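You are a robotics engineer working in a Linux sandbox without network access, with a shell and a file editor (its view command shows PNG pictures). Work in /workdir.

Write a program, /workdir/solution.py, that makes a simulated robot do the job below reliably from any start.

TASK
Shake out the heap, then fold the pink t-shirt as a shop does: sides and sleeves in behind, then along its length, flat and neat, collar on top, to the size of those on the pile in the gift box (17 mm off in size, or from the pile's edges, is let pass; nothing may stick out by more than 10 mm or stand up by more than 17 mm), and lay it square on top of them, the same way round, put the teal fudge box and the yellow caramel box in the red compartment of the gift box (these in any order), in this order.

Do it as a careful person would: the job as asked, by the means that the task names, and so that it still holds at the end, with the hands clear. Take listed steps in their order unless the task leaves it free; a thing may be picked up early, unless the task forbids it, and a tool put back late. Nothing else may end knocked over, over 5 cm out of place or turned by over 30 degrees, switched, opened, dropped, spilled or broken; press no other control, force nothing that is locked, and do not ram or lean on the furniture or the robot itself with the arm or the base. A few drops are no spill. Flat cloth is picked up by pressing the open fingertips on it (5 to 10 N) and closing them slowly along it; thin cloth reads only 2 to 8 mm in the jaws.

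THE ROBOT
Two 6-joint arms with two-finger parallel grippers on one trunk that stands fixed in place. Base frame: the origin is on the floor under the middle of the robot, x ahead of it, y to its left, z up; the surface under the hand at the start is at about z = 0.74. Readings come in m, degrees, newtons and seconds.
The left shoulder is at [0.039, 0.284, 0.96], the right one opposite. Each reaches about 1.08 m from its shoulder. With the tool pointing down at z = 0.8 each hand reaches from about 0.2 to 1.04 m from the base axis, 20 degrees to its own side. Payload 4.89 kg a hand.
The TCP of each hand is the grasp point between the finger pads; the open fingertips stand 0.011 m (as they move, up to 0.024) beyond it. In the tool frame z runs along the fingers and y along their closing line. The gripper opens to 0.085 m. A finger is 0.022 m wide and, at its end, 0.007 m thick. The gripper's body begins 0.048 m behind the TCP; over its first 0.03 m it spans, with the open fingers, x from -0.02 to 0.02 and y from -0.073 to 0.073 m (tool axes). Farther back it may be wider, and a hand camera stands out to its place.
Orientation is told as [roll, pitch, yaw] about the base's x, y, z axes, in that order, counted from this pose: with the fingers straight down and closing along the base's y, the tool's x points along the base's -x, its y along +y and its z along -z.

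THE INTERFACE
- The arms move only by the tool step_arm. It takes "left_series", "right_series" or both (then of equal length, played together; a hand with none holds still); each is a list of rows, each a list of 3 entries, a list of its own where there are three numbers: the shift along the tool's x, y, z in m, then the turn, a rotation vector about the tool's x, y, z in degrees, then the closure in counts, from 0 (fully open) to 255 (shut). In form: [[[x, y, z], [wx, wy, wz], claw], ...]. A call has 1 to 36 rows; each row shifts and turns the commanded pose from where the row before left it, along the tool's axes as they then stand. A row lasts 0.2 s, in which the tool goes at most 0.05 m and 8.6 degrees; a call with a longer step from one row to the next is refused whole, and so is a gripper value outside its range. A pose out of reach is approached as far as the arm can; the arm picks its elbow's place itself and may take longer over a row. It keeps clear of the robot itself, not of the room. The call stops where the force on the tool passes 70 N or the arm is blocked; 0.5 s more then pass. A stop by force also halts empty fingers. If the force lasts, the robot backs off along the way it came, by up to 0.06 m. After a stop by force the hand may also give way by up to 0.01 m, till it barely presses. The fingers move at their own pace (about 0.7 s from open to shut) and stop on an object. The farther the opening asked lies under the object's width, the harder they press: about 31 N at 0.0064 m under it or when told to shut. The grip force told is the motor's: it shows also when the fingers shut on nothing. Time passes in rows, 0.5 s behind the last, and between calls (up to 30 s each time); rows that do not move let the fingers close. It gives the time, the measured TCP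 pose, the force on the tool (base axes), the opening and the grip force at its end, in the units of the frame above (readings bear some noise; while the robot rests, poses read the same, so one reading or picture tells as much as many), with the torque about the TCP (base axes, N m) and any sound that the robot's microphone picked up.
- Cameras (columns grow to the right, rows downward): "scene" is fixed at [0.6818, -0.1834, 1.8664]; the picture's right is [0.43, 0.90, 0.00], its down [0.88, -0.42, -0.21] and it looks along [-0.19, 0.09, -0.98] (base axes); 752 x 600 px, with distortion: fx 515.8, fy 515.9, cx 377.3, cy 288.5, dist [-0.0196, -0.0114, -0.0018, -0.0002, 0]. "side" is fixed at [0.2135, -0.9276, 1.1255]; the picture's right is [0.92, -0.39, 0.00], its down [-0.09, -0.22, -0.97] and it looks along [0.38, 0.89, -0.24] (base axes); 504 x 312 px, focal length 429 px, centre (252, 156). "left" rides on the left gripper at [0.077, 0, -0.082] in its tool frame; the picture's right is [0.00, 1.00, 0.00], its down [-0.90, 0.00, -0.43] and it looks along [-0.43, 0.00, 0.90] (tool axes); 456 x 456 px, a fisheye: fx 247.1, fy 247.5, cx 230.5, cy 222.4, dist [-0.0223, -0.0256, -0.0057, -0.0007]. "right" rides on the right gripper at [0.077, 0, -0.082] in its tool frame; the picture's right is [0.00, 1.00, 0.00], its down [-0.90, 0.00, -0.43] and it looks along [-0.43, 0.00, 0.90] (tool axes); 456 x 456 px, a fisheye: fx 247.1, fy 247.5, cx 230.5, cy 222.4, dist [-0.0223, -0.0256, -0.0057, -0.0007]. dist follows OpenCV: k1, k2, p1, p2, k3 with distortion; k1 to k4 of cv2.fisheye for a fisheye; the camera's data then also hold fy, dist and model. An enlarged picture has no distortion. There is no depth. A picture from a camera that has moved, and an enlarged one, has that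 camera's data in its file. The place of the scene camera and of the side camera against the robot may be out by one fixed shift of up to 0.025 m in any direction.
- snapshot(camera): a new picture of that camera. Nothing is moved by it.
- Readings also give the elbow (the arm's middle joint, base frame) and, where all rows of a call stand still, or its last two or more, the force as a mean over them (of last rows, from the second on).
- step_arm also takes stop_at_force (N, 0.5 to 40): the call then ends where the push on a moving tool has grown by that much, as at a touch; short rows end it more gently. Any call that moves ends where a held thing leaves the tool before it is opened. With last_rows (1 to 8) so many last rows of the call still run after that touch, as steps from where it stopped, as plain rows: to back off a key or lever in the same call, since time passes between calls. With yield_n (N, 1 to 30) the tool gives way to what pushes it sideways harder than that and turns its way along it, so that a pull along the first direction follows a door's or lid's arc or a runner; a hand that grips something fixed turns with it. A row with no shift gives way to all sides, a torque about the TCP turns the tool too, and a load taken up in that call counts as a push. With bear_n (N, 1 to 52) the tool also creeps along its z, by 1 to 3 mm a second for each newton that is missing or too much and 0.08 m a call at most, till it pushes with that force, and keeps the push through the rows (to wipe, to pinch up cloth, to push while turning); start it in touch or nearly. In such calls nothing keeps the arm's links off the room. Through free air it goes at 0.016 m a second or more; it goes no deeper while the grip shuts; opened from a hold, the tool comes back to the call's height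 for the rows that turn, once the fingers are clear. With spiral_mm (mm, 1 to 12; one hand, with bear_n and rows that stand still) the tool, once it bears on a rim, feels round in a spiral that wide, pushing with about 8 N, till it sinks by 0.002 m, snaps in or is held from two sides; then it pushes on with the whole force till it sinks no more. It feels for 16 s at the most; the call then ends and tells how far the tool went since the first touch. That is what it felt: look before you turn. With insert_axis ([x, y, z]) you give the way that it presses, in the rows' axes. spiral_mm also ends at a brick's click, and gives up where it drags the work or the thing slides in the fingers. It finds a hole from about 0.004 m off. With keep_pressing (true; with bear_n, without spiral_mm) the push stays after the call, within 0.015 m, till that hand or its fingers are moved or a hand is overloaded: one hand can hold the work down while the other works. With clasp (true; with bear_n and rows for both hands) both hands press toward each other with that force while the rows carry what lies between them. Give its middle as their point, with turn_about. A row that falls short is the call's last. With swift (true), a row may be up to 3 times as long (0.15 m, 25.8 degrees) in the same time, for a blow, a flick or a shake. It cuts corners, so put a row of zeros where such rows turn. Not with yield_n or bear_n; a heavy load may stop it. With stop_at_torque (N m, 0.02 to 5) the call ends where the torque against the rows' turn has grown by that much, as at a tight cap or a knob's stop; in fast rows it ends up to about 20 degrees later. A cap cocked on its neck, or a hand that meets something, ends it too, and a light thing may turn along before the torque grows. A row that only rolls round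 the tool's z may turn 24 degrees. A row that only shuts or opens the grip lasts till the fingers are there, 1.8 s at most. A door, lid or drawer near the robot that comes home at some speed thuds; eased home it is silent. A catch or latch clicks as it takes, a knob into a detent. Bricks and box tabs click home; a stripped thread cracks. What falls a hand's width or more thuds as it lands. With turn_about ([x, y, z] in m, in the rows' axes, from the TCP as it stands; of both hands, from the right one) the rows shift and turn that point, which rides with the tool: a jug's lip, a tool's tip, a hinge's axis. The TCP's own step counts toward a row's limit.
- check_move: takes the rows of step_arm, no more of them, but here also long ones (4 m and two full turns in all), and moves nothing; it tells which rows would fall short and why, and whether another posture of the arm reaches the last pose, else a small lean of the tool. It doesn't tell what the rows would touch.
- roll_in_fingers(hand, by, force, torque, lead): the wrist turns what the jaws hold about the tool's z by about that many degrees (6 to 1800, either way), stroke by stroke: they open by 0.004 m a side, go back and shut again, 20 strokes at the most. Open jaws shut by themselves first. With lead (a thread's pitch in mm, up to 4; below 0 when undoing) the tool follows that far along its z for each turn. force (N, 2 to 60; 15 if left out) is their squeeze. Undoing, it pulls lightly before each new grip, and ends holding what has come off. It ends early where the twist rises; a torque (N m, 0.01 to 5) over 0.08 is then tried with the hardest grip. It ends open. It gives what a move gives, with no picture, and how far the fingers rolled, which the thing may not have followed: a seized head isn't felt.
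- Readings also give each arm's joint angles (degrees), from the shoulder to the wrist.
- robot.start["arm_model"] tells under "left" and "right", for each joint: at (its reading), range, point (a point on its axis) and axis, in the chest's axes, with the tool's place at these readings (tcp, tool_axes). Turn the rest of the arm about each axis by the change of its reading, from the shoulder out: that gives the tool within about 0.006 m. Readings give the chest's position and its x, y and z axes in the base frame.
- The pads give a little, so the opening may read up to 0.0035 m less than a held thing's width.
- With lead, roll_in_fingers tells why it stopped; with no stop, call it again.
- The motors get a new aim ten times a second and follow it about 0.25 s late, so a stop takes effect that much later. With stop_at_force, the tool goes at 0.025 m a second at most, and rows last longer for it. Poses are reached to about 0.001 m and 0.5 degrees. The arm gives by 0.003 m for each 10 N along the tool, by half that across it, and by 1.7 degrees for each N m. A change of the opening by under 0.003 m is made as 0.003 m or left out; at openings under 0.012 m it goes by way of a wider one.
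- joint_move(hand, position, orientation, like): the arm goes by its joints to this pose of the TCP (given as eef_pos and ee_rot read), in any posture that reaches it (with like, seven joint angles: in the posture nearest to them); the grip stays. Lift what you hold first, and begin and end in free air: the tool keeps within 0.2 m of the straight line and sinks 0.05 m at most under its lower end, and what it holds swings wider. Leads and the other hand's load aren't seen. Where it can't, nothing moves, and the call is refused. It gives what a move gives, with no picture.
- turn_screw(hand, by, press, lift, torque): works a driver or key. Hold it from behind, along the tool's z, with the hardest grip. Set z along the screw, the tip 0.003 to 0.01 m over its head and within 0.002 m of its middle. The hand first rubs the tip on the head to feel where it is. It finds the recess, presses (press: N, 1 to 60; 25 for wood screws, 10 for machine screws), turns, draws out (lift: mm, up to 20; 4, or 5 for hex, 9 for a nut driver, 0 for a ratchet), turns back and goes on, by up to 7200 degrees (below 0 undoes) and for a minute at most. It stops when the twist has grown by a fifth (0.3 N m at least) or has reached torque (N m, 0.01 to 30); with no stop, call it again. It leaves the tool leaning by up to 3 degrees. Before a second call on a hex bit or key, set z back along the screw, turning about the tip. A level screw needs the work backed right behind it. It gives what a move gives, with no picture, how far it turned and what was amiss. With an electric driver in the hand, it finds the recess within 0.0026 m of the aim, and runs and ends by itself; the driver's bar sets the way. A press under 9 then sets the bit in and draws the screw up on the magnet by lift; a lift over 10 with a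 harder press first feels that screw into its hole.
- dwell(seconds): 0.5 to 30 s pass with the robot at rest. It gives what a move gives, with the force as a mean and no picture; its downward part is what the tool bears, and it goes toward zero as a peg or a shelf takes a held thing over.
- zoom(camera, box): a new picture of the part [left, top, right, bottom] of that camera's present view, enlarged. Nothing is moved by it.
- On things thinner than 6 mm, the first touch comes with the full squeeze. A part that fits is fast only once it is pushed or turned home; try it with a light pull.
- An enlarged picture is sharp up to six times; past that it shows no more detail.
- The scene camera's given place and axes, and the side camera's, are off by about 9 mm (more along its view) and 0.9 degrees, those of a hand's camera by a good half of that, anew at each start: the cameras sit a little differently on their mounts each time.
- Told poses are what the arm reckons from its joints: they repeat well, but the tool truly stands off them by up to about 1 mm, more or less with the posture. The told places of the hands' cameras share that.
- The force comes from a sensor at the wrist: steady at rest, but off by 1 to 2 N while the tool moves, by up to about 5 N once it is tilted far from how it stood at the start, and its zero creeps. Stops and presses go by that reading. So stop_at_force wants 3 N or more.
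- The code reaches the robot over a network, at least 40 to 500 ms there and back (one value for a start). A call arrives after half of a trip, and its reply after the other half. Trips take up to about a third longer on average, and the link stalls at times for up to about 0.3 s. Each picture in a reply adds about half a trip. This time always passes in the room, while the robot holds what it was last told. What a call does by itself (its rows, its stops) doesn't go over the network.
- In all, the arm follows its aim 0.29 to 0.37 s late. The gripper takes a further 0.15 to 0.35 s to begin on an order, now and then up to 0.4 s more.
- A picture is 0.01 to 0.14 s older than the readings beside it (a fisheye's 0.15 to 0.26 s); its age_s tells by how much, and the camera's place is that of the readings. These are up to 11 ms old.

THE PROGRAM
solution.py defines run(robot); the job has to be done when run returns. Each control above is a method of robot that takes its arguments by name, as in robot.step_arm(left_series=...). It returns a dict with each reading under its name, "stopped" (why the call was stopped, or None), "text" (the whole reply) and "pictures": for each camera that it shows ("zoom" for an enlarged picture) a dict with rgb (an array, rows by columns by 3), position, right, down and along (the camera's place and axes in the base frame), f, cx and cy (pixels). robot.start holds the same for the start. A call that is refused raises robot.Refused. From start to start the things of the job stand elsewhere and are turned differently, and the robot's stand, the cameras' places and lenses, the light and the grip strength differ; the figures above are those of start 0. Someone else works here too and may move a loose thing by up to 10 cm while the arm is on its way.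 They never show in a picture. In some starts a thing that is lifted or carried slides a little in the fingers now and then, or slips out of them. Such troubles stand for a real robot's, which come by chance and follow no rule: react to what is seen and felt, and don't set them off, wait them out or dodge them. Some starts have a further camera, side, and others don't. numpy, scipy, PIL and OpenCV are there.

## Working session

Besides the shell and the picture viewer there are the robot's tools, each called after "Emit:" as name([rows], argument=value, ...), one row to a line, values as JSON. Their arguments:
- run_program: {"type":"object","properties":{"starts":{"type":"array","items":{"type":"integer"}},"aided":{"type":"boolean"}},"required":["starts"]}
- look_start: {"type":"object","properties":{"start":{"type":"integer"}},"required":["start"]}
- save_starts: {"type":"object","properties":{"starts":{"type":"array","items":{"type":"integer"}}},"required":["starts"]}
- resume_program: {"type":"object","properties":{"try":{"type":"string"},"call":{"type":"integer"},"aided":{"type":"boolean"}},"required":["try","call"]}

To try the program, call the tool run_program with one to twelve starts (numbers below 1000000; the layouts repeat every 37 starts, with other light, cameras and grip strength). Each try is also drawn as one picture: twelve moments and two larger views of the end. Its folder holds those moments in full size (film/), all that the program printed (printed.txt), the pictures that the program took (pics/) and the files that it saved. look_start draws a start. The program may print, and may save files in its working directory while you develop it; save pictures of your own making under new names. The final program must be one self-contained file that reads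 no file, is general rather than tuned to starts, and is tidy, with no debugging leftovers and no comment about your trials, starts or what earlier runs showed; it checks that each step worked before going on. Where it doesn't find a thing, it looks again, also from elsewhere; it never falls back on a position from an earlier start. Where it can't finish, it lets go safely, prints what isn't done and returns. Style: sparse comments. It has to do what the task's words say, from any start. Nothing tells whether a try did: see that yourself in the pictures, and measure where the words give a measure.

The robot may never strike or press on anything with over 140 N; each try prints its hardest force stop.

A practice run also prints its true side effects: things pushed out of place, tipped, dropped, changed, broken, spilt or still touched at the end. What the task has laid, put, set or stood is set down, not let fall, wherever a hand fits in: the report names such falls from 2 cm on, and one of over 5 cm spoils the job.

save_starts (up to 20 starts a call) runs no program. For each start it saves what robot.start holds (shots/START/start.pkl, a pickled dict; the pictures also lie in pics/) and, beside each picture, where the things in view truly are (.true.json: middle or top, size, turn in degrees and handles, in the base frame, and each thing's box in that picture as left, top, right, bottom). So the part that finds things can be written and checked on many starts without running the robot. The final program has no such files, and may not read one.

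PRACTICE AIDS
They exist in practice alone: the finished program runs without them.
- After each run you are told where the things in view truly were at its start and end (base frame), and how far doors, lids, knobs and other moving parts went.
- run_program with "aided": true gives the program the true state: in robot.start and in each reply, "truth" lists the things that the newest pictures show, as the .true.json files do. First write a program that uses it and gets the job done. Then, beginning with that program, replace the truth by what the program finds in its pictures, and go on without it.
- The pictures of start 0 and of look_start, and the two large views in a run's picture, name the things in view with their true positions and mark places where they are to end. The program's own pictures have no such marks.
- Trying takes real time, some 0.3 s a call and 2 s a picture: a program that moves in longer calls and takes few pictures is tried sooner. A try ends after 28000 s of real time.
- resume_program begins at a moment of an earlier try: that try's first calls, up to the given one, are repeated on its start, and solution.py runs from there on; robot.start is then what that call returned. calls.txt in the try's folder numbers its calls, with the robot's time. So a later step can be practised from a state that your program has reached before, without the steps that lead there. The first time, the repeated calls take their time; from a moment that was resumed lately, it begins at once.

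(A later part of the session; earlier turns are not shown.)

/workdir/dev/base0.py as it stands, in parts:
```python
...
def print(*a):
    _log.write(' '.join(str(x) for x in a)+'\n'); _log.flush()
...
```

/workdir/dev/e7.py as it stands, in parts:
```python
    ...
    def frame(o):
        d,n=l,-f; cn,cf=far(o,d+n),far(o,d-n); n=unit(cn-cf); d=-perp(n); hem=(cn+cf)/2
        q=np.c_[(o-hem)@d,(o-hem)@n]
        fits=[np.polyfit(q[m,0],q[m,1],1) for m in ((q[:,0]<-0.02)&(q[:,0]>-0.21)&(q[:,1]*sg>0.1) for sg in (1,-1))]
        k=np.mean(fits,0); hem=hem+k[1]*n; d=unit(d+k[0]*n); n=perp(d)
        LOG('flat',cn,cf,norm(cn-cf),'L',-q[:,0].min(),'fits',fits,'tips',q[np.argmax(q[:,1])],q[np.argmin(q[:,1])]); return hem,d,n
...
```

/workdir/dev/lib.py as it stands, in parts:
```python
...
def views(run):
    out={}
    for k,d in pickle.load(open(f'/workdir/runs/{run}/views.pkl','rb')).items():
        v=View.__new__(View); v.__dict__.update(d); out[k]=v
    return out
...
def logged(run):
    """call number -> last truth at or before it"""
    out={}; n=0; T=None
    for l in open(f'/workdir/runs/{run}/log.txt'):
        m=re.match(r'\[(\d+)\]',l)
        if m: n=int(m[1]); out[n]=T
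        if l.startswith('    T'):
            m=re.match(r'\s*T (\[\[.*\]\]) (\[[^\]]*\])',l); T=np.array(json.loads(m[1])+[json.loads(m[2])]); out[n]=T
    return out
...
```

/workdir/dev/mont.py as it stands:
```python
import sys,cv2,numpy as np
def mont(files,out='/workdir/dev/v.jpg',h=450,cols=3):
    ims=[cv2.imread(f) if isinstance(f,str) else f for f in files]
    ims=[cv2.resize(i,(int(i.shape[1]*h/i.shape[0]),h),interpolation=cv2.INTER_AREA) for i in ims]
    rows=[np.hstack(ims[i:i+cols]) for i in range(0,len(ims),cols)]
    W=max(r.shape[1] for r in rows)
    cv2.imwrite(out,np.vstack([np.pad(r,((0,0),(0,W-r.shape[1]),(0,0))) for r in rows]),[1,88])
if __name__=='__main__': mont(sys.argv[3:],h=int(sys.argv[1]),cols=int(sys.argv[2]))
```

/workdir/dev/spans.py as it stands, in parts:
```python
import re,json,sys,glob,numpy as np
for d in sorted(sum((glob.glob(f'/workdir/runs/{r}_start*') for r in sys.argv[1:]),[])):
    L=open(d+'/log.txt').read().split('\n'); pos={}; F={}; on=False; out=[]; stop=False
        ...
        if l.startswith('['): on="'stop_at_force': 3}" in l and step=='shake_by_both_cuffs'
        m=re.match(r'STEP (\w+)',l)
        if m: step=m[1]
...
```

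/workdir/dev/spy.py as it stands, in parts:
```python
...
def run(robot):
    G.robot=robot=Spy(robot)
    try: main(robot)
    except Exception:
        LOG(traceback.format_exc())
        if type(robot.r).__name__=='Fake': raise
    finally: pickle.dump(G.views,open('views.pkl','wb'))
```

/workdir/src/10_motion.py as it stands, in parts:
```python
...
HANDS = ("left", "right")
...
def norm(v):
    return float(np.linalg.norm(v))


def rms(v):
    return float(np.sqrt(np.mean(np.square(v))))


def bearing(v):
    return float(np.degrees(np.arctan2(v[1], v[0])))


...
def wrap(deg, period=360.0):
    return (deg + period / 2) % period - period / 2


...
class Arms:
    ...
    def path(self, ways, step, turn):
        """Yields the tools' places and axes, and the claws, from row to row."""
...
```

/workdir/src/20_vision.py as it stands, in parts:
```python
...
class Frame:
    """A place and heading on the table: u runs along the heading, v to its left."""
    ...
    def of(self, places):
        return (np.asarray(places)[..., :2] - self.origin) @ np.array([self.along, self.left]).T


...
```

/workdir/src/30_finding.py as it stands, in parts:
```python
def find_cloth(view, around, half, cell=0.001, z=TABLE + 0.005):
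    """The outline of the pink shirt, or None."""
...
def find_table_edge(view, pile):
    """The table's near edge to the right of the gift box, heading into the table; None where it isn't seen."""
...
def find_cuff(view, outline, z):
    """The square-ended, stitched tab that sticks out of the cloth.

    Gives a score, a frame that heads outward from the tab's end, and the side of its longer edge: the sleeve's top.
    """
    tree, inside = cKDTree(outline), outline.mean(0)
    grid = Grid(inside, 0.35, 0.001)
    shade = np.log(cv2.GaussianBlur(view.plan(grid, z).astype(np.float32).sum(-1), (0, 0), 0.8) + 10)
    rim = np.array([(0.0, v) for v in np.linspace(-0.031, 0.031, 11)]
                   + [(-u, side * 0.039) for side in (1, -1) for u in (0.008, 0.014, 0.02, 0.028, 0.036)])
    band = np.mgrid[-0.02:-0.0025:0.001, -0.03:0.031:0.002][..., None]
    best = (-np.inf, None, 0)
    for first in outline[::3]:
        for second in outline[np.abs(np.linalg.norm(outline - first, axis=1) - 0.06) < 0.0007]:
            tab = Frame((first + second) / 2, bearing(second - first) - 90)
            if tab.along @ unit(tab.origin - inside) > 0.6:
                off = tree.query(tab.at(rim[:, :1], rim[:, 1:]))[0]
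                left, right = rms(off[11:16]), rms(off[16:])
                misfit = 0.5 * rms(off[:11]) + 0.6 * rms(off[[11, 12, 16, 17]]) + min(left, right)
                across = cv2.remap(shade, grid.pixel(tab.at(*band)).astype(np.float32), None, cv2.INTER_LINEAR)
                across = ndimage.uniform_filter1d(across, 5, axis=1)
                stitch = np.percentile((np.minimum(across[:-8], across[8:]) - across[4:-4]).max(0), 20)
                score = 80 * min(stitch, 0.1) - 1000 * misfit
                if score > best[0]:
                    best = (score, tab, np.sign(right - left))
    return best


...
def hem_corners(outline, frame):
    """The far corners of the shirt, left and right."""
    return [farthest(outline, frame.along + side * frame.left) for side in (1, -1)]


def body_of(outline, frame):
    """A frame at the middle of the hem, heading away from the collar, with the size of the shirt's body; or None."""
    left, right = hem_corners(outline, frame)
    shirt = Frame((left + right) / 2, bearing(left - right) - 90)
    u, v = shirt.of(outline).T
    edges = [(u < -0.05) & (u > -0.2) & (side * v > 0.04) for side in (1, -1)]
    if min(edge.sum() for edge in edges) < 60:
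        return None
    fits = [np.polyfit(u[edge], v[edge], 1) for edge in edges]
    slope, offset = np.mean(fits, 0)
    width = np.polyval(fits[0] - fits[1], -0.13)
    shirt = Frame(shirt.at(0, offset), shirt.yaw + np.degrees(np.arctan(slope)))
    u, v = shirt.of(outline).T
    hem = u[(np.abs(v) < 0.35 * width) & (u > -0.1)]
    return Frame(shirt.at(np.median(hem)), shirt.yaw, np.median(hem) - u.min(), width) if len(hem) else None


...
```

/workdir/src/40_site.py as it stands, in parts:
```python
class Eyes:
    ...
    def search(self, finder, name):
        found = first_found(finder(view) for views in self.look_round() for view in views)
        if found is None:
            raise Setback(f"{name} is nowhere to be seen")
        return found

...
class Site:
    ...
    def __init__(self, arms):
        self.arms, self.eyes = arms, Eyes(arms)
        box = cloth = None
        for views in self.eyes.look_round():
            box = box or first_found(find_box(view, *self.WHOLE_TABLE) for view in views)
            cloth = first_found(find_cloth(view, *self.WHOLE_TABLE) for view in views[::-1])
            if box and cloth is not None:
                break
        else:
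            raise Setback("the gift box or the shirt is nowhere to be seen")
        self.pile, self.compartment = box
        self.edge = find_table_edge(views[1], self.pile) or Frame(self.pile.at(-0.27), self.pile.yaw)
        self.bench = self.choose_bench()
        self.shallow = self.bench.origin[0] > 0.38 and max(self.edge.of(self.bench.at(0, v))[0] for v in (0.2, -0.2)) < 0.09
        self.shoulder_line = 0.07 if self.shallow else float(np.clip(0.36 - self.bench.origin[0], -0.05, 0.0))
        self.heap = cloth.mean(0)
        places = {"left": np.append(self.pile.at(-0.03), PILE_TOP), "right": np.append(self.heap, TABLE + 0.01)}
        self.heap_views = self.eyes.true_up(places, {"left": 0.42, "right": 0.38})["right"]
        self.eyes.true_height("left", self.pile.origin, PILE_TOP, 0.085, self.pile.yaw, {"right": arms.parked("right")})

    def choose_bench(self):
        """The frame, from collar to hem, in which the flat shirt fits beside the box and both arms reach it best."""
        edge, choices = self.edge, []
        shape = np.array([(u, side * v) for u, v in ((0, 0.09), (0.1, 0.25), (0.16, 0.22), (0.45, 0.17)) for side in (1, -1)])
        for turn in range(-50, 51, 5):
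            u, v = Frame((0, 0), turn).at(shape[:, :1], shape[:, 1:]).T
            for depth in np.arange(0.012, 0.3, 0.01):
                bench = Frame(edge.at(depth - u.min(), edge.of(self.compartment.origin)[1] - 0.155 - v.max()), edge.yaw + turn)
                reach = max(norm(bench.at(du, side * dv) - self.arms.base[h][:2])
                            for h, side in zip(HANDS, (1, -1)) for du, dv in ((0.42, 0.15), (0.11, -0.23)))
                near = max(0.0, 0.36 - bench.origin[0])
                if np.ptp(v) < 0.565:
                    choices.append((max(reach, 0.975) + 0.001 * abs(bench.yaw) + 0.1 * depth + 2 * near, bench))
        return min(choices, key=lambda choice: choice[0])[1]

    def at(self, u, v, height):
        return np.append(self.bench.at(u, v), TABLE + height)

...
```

```bash
cd /workdir && grep -hE "^     >" runs/025_start*/log.txt | sed -E 's/[0-9.]+/N/g' | sort | uniq -c | sort -rn | cut -c1-170 | head; sed -n '/STEP take_second_cuff call 21/,/STEP take_second_cuff call 32/p' runs/025_start17/log.txt | grep -v "^    T" | cut -c1-130 | head -48; grep -B6 -A3 "keep hold" runs/025_start10/log.txt | cut -c1-150; grep -E "^(LID|MOVE)" runs/025_start10/log.txt | cut -c1-150
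```

```text
     32      > stopped in row N (left hand): the force on the tool changed by as much as was asked; the commanded pose now lies on the row's line, as far along as the too
      9      > stopped in row N (right hand): the force on the tool changed by as much as was asked; the commanded pose now lies on the row's line, as far along as the to
      1      > the left forearm leant on something, up to N N
      1      > stopped in row N (left hand): the held thing left the tool; the commanded pose is now the measured one
      1      > stopped in row N (left hand): the arm was blocked (forearm on something outside); the commanded pose is now the measured one
STEP take_second_cuff call 21
[22] step_arm n=8 {'swift': True} wall 253 t=40.6
     left [0.6733, 0.0047, 1.0572] [0.2, 0.0, 1.1] [0.6, -0.4, 0.0] 0.0853 0.1
[23] snapshot n=0 {'camera': 'left'} wall 256 t=None
CUFF -6.1 (0.6172,0.0531) yaw 54.5 size 0.0000 x 0.0000 1.0
[24] step_arm n=7 {'swift': True} wall 289 t=43.8
     left [0.5865, 0.0646, 0.905] [-0.3, -0.1, -82.8] [0.5, 0.6, 0.6] 0.0396 0.1
[25] step_arm n=5 {} wall 311 t=45.6
     left [0.5861, 0.0649, 0.7647] [0.3, -0.3, -82.7] [0.0, -0.2, 1.6] 0.0396 0.3
[26] step_arm n=1 {'bear_n': 7.0} wall 346 t=48.2
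     left [0.586, 0.0645, 0.7655] [0.1, -0.3, -82.9] [-0.5, -1.0, 4.8] 0.0036 27.2
STEP shake_by_both_cuffs call 26
[27] step_arm n=8 {'swift': True} wall 383 t=50.8
     left [0.6345, 0.0685, 1.2084] [-0.2, 0.3, -88.8] [0.0, -0.2, 0.0] 0.0036 28.1
     right [0.6419, -0.3393, 1.2097] [0.1, -0.2, -88.9] [-0.5, -0.4, -0.6] 0.002 27.2
[28] step_arm n=2 {'stop_at_force': 3} wall 423 t=54.2
     left [0.6348, 0.1338, 1.2104] [0.4, 0.0, -89.1] [0.1, -0.9, 0.2] 0.0036 27.7
     right [0.6431, -0.4056, 1.2097] [0.1, -0.1, -88.9] [-1.0, 0.9, -0.4] 0.002 27.5
[29] step_arm n=5 {'swift': True} wall 446 t=56.2
     left [0.6349, 0.1285, 1.2298] [-0.1, -0.3, -89.1] [0.3, -0.3, -0.5] 0.0036 28.6
     right [0.6432, -0.3995, 1.2301] [-0.1, 0.3, -89.4] [-0.6, -0.5, 0.0] 0.002 27.2
[30] step_arm n=20 {} wall 510 t=61.1
     left [0.4965, 0.1286, 0.7714] [0.5, 0.3, -89.2] [4.5, -0.3, 4.9] 0.0032 28.1
     right [0.5017, -0.4015, 0.7704] [-0.3, -0.2, -89.1] [0.7, 0.2, 0.0] 0.002 27.9
[31] step_arm n=1 {} wall 530 t=62.9
     left [0.4962, 0.1287, 0.7715] [0.6, 0.2, -89.2] [0.3, 0.2, 0.7] 0.0404 0.0
[32] step_arm n=3 {} wall 544 t=64.3
     left [0.4953, 0.1281, 0.8445] [0.2, -0.1, -89.1] [0.2, -0.2, 0.0] 0.0404 0.0
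STEP take_second_cuff call 32
     left [0.8869, 0.3256, 0.8094] [0.1, -0.1, -41.9] [-0.2, 0.1, 0.2] 0.0688 0.0
     > stopped in row 21 (left hand): the held thing left the tool; the commanded pose is now the measured one
[117] step_arm n=1 {} wall 1407 t=220.7
     left [0.8868, 0.3255, 0.8097] [0.1, -0.1, -42.0] [0.1, 0.2, -0.3] 0.0851 0.0
[118] step_arm n=2 {} wall 1408 t=221.8
     left [0.8866, 0.3255, 0.8794] [0.1, -0.1, -42.0] [0.2, -0.1, -0.5] 0.0851 0.0
SETBACK Missed the fingers didn't keep hold of it
[119] step_arm n=5 {'swift': True} wall 1409 t=223.7
     left [0.8794, 0.2326, 1.0782] [1.0, -1.5, -42.0] [-0.1, 0.0, 0.0] 0.0851 0.0
     right [0.45, -0.5003, 1.0799] [0.1, 0.1, -20.0] [0.5, 0.3, 0.0] 0.0452 0.0
LID teal left (0.8438,0.4074) yaw 7.6 size 0.0760 x 0.0370 err [-2.8  0. ] -0.4
MOVE left [0.887 0.326] (90, (np.float64(97.59464359283447), np.float64(-41.90594482421874)), 0)
LID yellow left (0.7509,0.2926) yaw 48.0 size 0.0765 x 0.0360 err [-0.9  1.7] 0.0
MOVE left [0.812 0.243] (270, (np.float64(-41.98721313476562), np.float64(-41.90594482421875)), 0)
```

```bash
cd /workdir && cat dev/fake.py | head -50; python3 dev/mont.py 400 4 runs/025_start17/film/*.png | tail -1; ls runs/025_start17/film
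```

```text
"""Kinematic stand-in for the robot with painted pictures: checks rows and catches crashes before a real try."""
import pickle,json,numpy as np,sys,cv2,os
from scipy.spatial.transform import Rotation as Rot
D=np.diag([-1.,1.,-1.])
class Fake:
    fake=1
    class Refused(Exception): pass
    def __init__(s,i):
        s.start=pickle.load(open(f'/workdir/shots/{i}/start.pkl','rb'))
        s.start['truth']=json.load(open(f'/workdir/shots/{i}/pics/000_scene.true.json'))['things']
        s.o=dict(s.start); s.t=0; s.V=pickle.load(open(f'/workdir/views/{i}.pkl','rb'))
    def step_arm(s,**kw):
        o=dict(s.o); o['text']=''; k=3 if kw.get('swift') else 1
        for h in ('left','right'):
            rows=kw.get(h+'_series')
            if not rows: continue
            assert len(rows)<=36; n=len(rows)
            p=np.array(o[h+'_eef_pos']); R=Rot.from_euler('xyz',o[h+'_ee_rot'],degrees=True).as_matrix()@D
            for d,w,c in rows:
                assert np.linalg.norm(d)<=0.05*k and np.linalg.norm(w)<=8.6*k,(d,w); assert 0<=c<=255
                p=p+R@d; R=R@Rot.from_rotvec(w,degrees=True).as_matrix()
            o[h+'_eef_pos']=p.round(4).tolist(); o[h+'_ee_rot']=Rot.from_matrix(R@D).as_euler('xyz',degrees=True).round(1).tolist()
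            o[h+'_opening']=max(0.004,round(0.0852*(1-c/255),4))
        s.t+=n*0.2+1+2.5*('bear_n' in kw); o['time']=round(s.t,1); s.o=o; return o
    def snapshot(s,camera): return {'text':'','pictures':{camera:s.V.get('wide_'+camera) or s.start['pictures'][camera]}}
    def zoom(s,camera,box): return {'text':'','pictures':{'zoom':s.start['pictures'][camera]}}
    def dwell(s,seconds): return s.o
    def check_move(s,**k): return {'text':''}
def poly(pts):
    pts=np.array(pts,float); return np.vstack([np.linspace(a,b,int(np.linalg.norm(b-a)/0.001)+1) for a,b in zip(pts,np.roll(pts,-1,0))])
def sym(h): return poly(h+[(u,-v) for u,v in h[::-1]])
FLAT=sym([(0,0.155),(-0.245,0.155),(-0.25,0.2),(-0.315,0.245),(-0.375,0.13),(-0.425,0.055),(-0.41,0.001)])
STRIP=sym([(0,0.092),(-0.395,0.092),(-0.425,0.055),(-0.41,0.001)])
if __name__=='__main__':
    os.makedirs('/tmp/fk',exist_ok=True); os.chdir('/tmp/fk')
    for i in sys.argv[1:]:
        g={}; exec(open('/workdir/solution.py').read(),g); Job=g['Job']; st={'n':0,'hem':0.36}
        real=g['find_cloth']
        def find_cloth(view,around,half,cell=0.001,z=0.745):
            J=st.get('J'); who=sys._getframe(1).f_code.co_name
            if who=='shake_by_one_cuff':
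                p=J.bench.of(J.arms.position('right')); q=poly([p,p+(0.1,0.3),p+(0.09,0.47),p+(-0.05,0.25)])
            elif who=='see_shirt':
                st['n']+=1; q=(FLAT if st['n']<4 else STRIP)+(st['hem'],0)
                if st['n']>4: q=STRIP*(0.52,1)+(st['hem']+0.03,0)
            else: return real(view,around,half,cell,z)
            return J.bench.origin+q@np.array([J.bench.along,J.bench.left])
        g['find_cloth']=find_cloth
        init,draw=Job.__init__,Job.draw_hem
        def i2(s,r): init(s,r); st['J']=s
00_0s.png
01_14s.png
02_28s.png
03_38s.png
04_51s.png
05_63s.png
06_77s.png
07_90s.png
08_102s.png
09_107s.png
10_127s.png
11_138s.png
```

```bash
cd /workdir && cp -r src old/src_025 && python3 - <<'E'
import re
def sub(f,a,b):
    s=open(f).read(); assert s.count(a)==1,(f,a,s.count(a)); open(f,'w').write(s.replace(a,b))
def between(f,a,b,new):
    s=open(f).read(); i=s.index(a); j=s.index(b,i); open(f,'w').write(s[:i]+new+s[j:])
F='src/40_site.py'
between(F,"        self.edge = find_table_edge","        self.heap = cloth",'''        head_on = abs(self.pile.yaw) < 20
        self.edge = find_table_edge(views[1], self.pile) or Frame(self.pile.at(-0.275), 0.0 if head_on else self.pile.yaw)
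        self.overhang = head_on and self.edge.origin[0] > 0.29
        self.shoulder_line = 0.07 if self.overhang else -0.1 if head_on else -0.07
        self.bench = self.choose_bench([0] if head_on else range(-50, 51, 5))
        ends = np.arange(0.405, 0.431 if self.overhang else self.shoulder_line + 0.531, 0.005)
        self.hem_line = max([ends[0]] + [u for u in ends if self.stretch(self.bench, u) < 1.03])
''')
between(F,"    def choose_bench","    def at(self",'''    def stretch(self, bench, u):
        """The farthest that an arm has to reach to fold a shirt with its hem at u."""
        places = {"left": ((0, 0.143), (-0.02, 0.015), (-0.29, -0.225)), "right": ((0, -0.143), (-0.29, 0.225))}
        return max(norm(bench.at(u + du, v) - self.arms.base[h][:2]) for h in HANDS for du, v in places[h])

    def choose_bench(self, turns):
        """The frame, from collar to hem, in which the flat shirt fits beside the box and both arms reach it best."""
        edge, choices = self.edge, []
        shape = np.array([(u, side * v) for u, v in ((0, 0.09), (0.1, 0.25), (0.16, 0.22), (0.45, 0.17)) for side in (1, -1)])
        swept = np.vstack([shape, (self.shoulder_line, 0.25)])
        for turn in turns:
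            u, v = Frame((0, 0), turn).at(shape[:, :1], shape[:, 1:]).T
            for depth in np.arange(0.012, 0.3, 0.01) if np.ptp(v) < 0.565 else ():
                bench = Frame(edge.at(depth - u.min()), edge.yaw + turn)
                overlap = self.pile.of(bench.at(swept[:, :1], swept[:, 1:]))[:, 1].max() + 0.153
                bench = Frame(bench.origin - overlap / (edge.left @ self.pile.left) * edge.left, bench.yaw)
                near = max(0.0, 0.31 - bench.at(self.shoulder_line)[0])
                choices.append((max(self.stretch(bench, 0.42), 0.975) + 0.001 * abs(bench.yaw) + 0.1 * depth + 2 * near, bench))
        return min(choices, key=lambda choice: choice[0])[1]

''')
F='src/30_finding.py'
sub(F,"def body_of(",'''def open_hem(outline, frame):
    """A frame at the middle of the hem, if the shirt's lower part lies open and square at its far end."""
    left, right = hem_corners(outline, frame)
    hem = Frame((left + right) / 2, bearing(left - right) - 90, 0.0, norm(left - right))
    u, v = hem.of(outline).T
    off = np.minimum(np.abs(u), np.abs(np.abs(v) - hem.width / 2))[u > -0.13]
    return hem if np.percentile(off, 95) < 0.02 and 0.28 < hem.width < 0.336 and abs(wrap(hem.yaw - frame.yaw)) < 25 else None


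def body_of(''')
sub(F,'''                misfit = 0.5 * rms(off[:11]) + 0.6 * rms(off[[11, 12, 16, 17]]) + min(left, right)
''','''                misfit = 0.5 * rms(off[:11]) + 0.6 * rms(off[[11, 12, 16, 17]]) + min(left, right)
                misfit += max(0.0, 0.01 - tree.query([tab.at(0, 0.065), tab.at(0, -0.065)])[0].min())
''')
E
cat > dev/cuffs.py <<'E'
"""cuff detector and hem test on recorded views, against the truth"""
exec(open('/workdir/dev/lib.py').read())
from multiprocessing import Pool
def one(run):
    out=[]; L=open(f'/workdir/runs/{run}/log.txt').read().split('\n')
    try: V=views(run)
    except Exception: return out
    T=logged(run); n=0; step=''; steps={}
    for l in L:
        m=re.match(r'STEP (\w+)',l)
        if m: step=m[1]
        m=re.match(r'\[(\d+)\] snapshot',l)
        if m: steps[int(m[1])]=step
    m=re.search(r'bench \(([^,]*),([^)]*)\) yaw (\S+)','\n'.join(L))
    if not m: return out
    B=Frame([float(m[1]),float(m[2])],float(m[3]))
    for k,v in V.items():
        if steps.get(k) not in ('take_up','take_second_cuff','smooth') or T.get(k) is None: continue
        t=T[k]; o=find_cloth(v,t[:,:2].mean(0),0.45,z=0.748)
        if o is None: continue
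        s,c,side=find_cuff(v,o,0.748) if steps[k]!='smooth' else (0,None,0); h=open_hem(o,B)
        d=np.linalg.norm(t[:,:2]-c.origin,axis=1) if c else np.zeros(5)
        out.append(f"{run[:11]} {k} {steps[k][:6]} "+(f"{s:.1f} hem{1000*d[:2].min():.0f} cuff{1000*d[2:4].min():.0f}" if c else '')+(' HEM' if h else ''))
    return out
runs=[os.path.basename(d) for r in sys.argv[1:] for d in sorted(glob.glob(f'/workdir/runs/{r}_start*'))]
with Pool(8) as p:
    R=sum(p.map(one,runs),[])
for st in ('take_u','take_s','smooth'): print(st,' | '.join(r.replace(st,'').replace('_start',':') for r in R if st in r))
E
python3 dev/cuffs.py 024 025
```

```text
take_u 024:0 17  2.8 hem122 cuff29 | 024:1 17  1.7 hem123 cuff27 | 024:10 17  3.2 hem123 cuff28 | 024:11 17  2.5 hem123 cuff29 | 024:7 17  2.8 hem122 cuff28 | 024:9 17  2.5 hem123 cuff28 | 025:10 17  3.4 hem123 cuff30 | 025:12 17  2.2 hem123 cuff28 | 025:14 17  2.6 hem123 cuff28 | 025:2 17  2.0 hem123 cuff28 | 025:3 17  1.6 hem124 cuff30 | 025:4 17  1.9 hem124 cuff30 | 025:6 17  2.3 hem122 cuff27 | 025:8 17  2.3 hem124 cuff29 | 025:9 17  2.4 hem123 cuff28
take_s 024:0 24  -4.0 hem86 cuff61 | 024:1 24  1.3 hem34 cuff39 | 024:10 24  -6.0 hem146 cuff59 | 024:11 24  -2.3 hem101 cuff46 | 024:17 23  -11.1 hem31 cuff94 | 024:7 24  -8.9 hem33 cuff65 | 024:8 23  -11.8 hem125 cuff43 | 024:9 24  -2.1 hem72 cuff41 | 025:10 24  -4.6 hem142 cuff47 | 025:12 24  -2.7 hem68 cuff58 | 025:13 23  -12.4 hem140 cuff36 | 025:13 34  -7.5 hem147 cuff44 | 025:13 45  -8.7 hem42 cuff293 HEM | 025:14 24  -0.3 hem100 cuff46 | 025:15 23  -8.5 hem34 cuff32 | 025:15 34  -3.7 hem147 cuff40 | 025:15 45  -7.8 hem265 cuff84 HEM | 025:15 56  -5.0 hem113 cuff37 | 025:15 63  -2.9 hem111 cuff39 | 025:17 23  -11.1 hem32 cuff109 | 025:17 34  -5.9 hem142 cuff38 | 025:17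 45  -9.4 hem33 cuff308 HEM | 025:17 56  -4.2 hem113 cuff43 | 025:2 24  -5.5 hem69 cuff41 | 025:3 24  -8.6 hem245 cuff32 | 025:4 24  -8.4 hem34 cuff32 | 025:6 24  -5.9 hem163 cuff61 | 025:8 24  -8.0 hem74 cuff63 | 025:9 24  -2.1 hem37 cuff114
smooth 024:0 35   HEM | 024:1 35   HEM | 024:10 35   HEM | 024:11 35   HEM | 024:17 34   | 024:7 35   HEM | 024:8 34   | 024:9 35   HEM | 025:10 35   HEM | 025:12 35   HEM | 025:2 35   HEM | 025:3 35   HEM | 025:4 35   HEM | 025:6 35   HEM | 025:8 35   HEM | 025:9 35  
```

```bash
cd /workdir && sed -i 's/tab.at(0, 0.065), tab.at(0, -0.065)/tab.at(0, 0.085), tab.at(0, -0.085)/' src/30_finding.py && python3 dev/cuffs.py 024 025 | head -2
```

```text
take_u 024:0 17  2.8 hem122 cuff29 | 024:1 17  1.7 hem123 cuff27 | 024:10 17  3.2 hem123 cuff28 | 024:11 17  2.5 hem123 cuff29 | 024:7 17  2.8 hem122 cuff28 | 024:9 17  2.5 hem123 cuff28 | 025:10 17  3.4 hem123 cuff30 | 025:12 17  2.2 hem123 cuff28 | 025:14 17  2.6 hem123 cuff28 | 025:2 17  2.0 hem123 cuff28 | 025:3 17  1.6 hem124 cuff30 | 025:4 17  1.9 hem124 cuff30 | 025:6 17  2.3 hem122 cuff27 | 025:8 17  2.3 hem124 cuff29 | 025:9 17  2.4 hem123 cuff28
take_s 024:0 24  -2.2 hem86 cuff61 | 024:1 24  1.3 hem34 cuff39 | 024:10 24  -3.1 hem146 cuff66 | 024:11 24  0.9 hem100 cuff42 | 024:17 23  -11.1 hem31 cuff94 | 024:7 24  -8.9 hem33 cuff65 | 024:8 23  -11.8 hem125 cuff43 | 024:9 24  0.8 hem72 cuff41 | 025:10 24  -1.4 hem139 cuff43 | 025:12 24  -0.7 hem68 cuff58 | 025:13 23  -11.6 hem144 cuff26 | 025:13 34  1.2 hem149 cuff41 | 025:13 45  -6.7 hem42 cuff293 HEM | 025:14 24  -0.3 hem100 cuff46 | 025:15 23  -4.9 hem34 cuff32 | 025:15 34  -2.6 hem147 cuff37 | 025:15 45  -7.8 hem265 cuff84 HEM | 025:15 56  -4.1 hem89 cuff70 | 025:15 63  -2.9 hem111 cuff39 | 025:17 23  -11.1 hem32 cuff109 | 025:17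 34  -0.9 hem142 cuff38 | 025:17 45  -7.5 hem33 cuff308 HEM | 025:17 56  -1.1 hem114 cuff41 | 025:2 24  -1.0 hem69 cuff41 | 025:3 24  -8.5 hem121 cuff33 | 025:4 24  -7.1 hem77 cuff66 | 025:6 24  -0.0 hem166 cuff64 | 025:8 24  -1.2 hem80 cuff70 | 025:9 24  -2.1 hem37 cuff114
```

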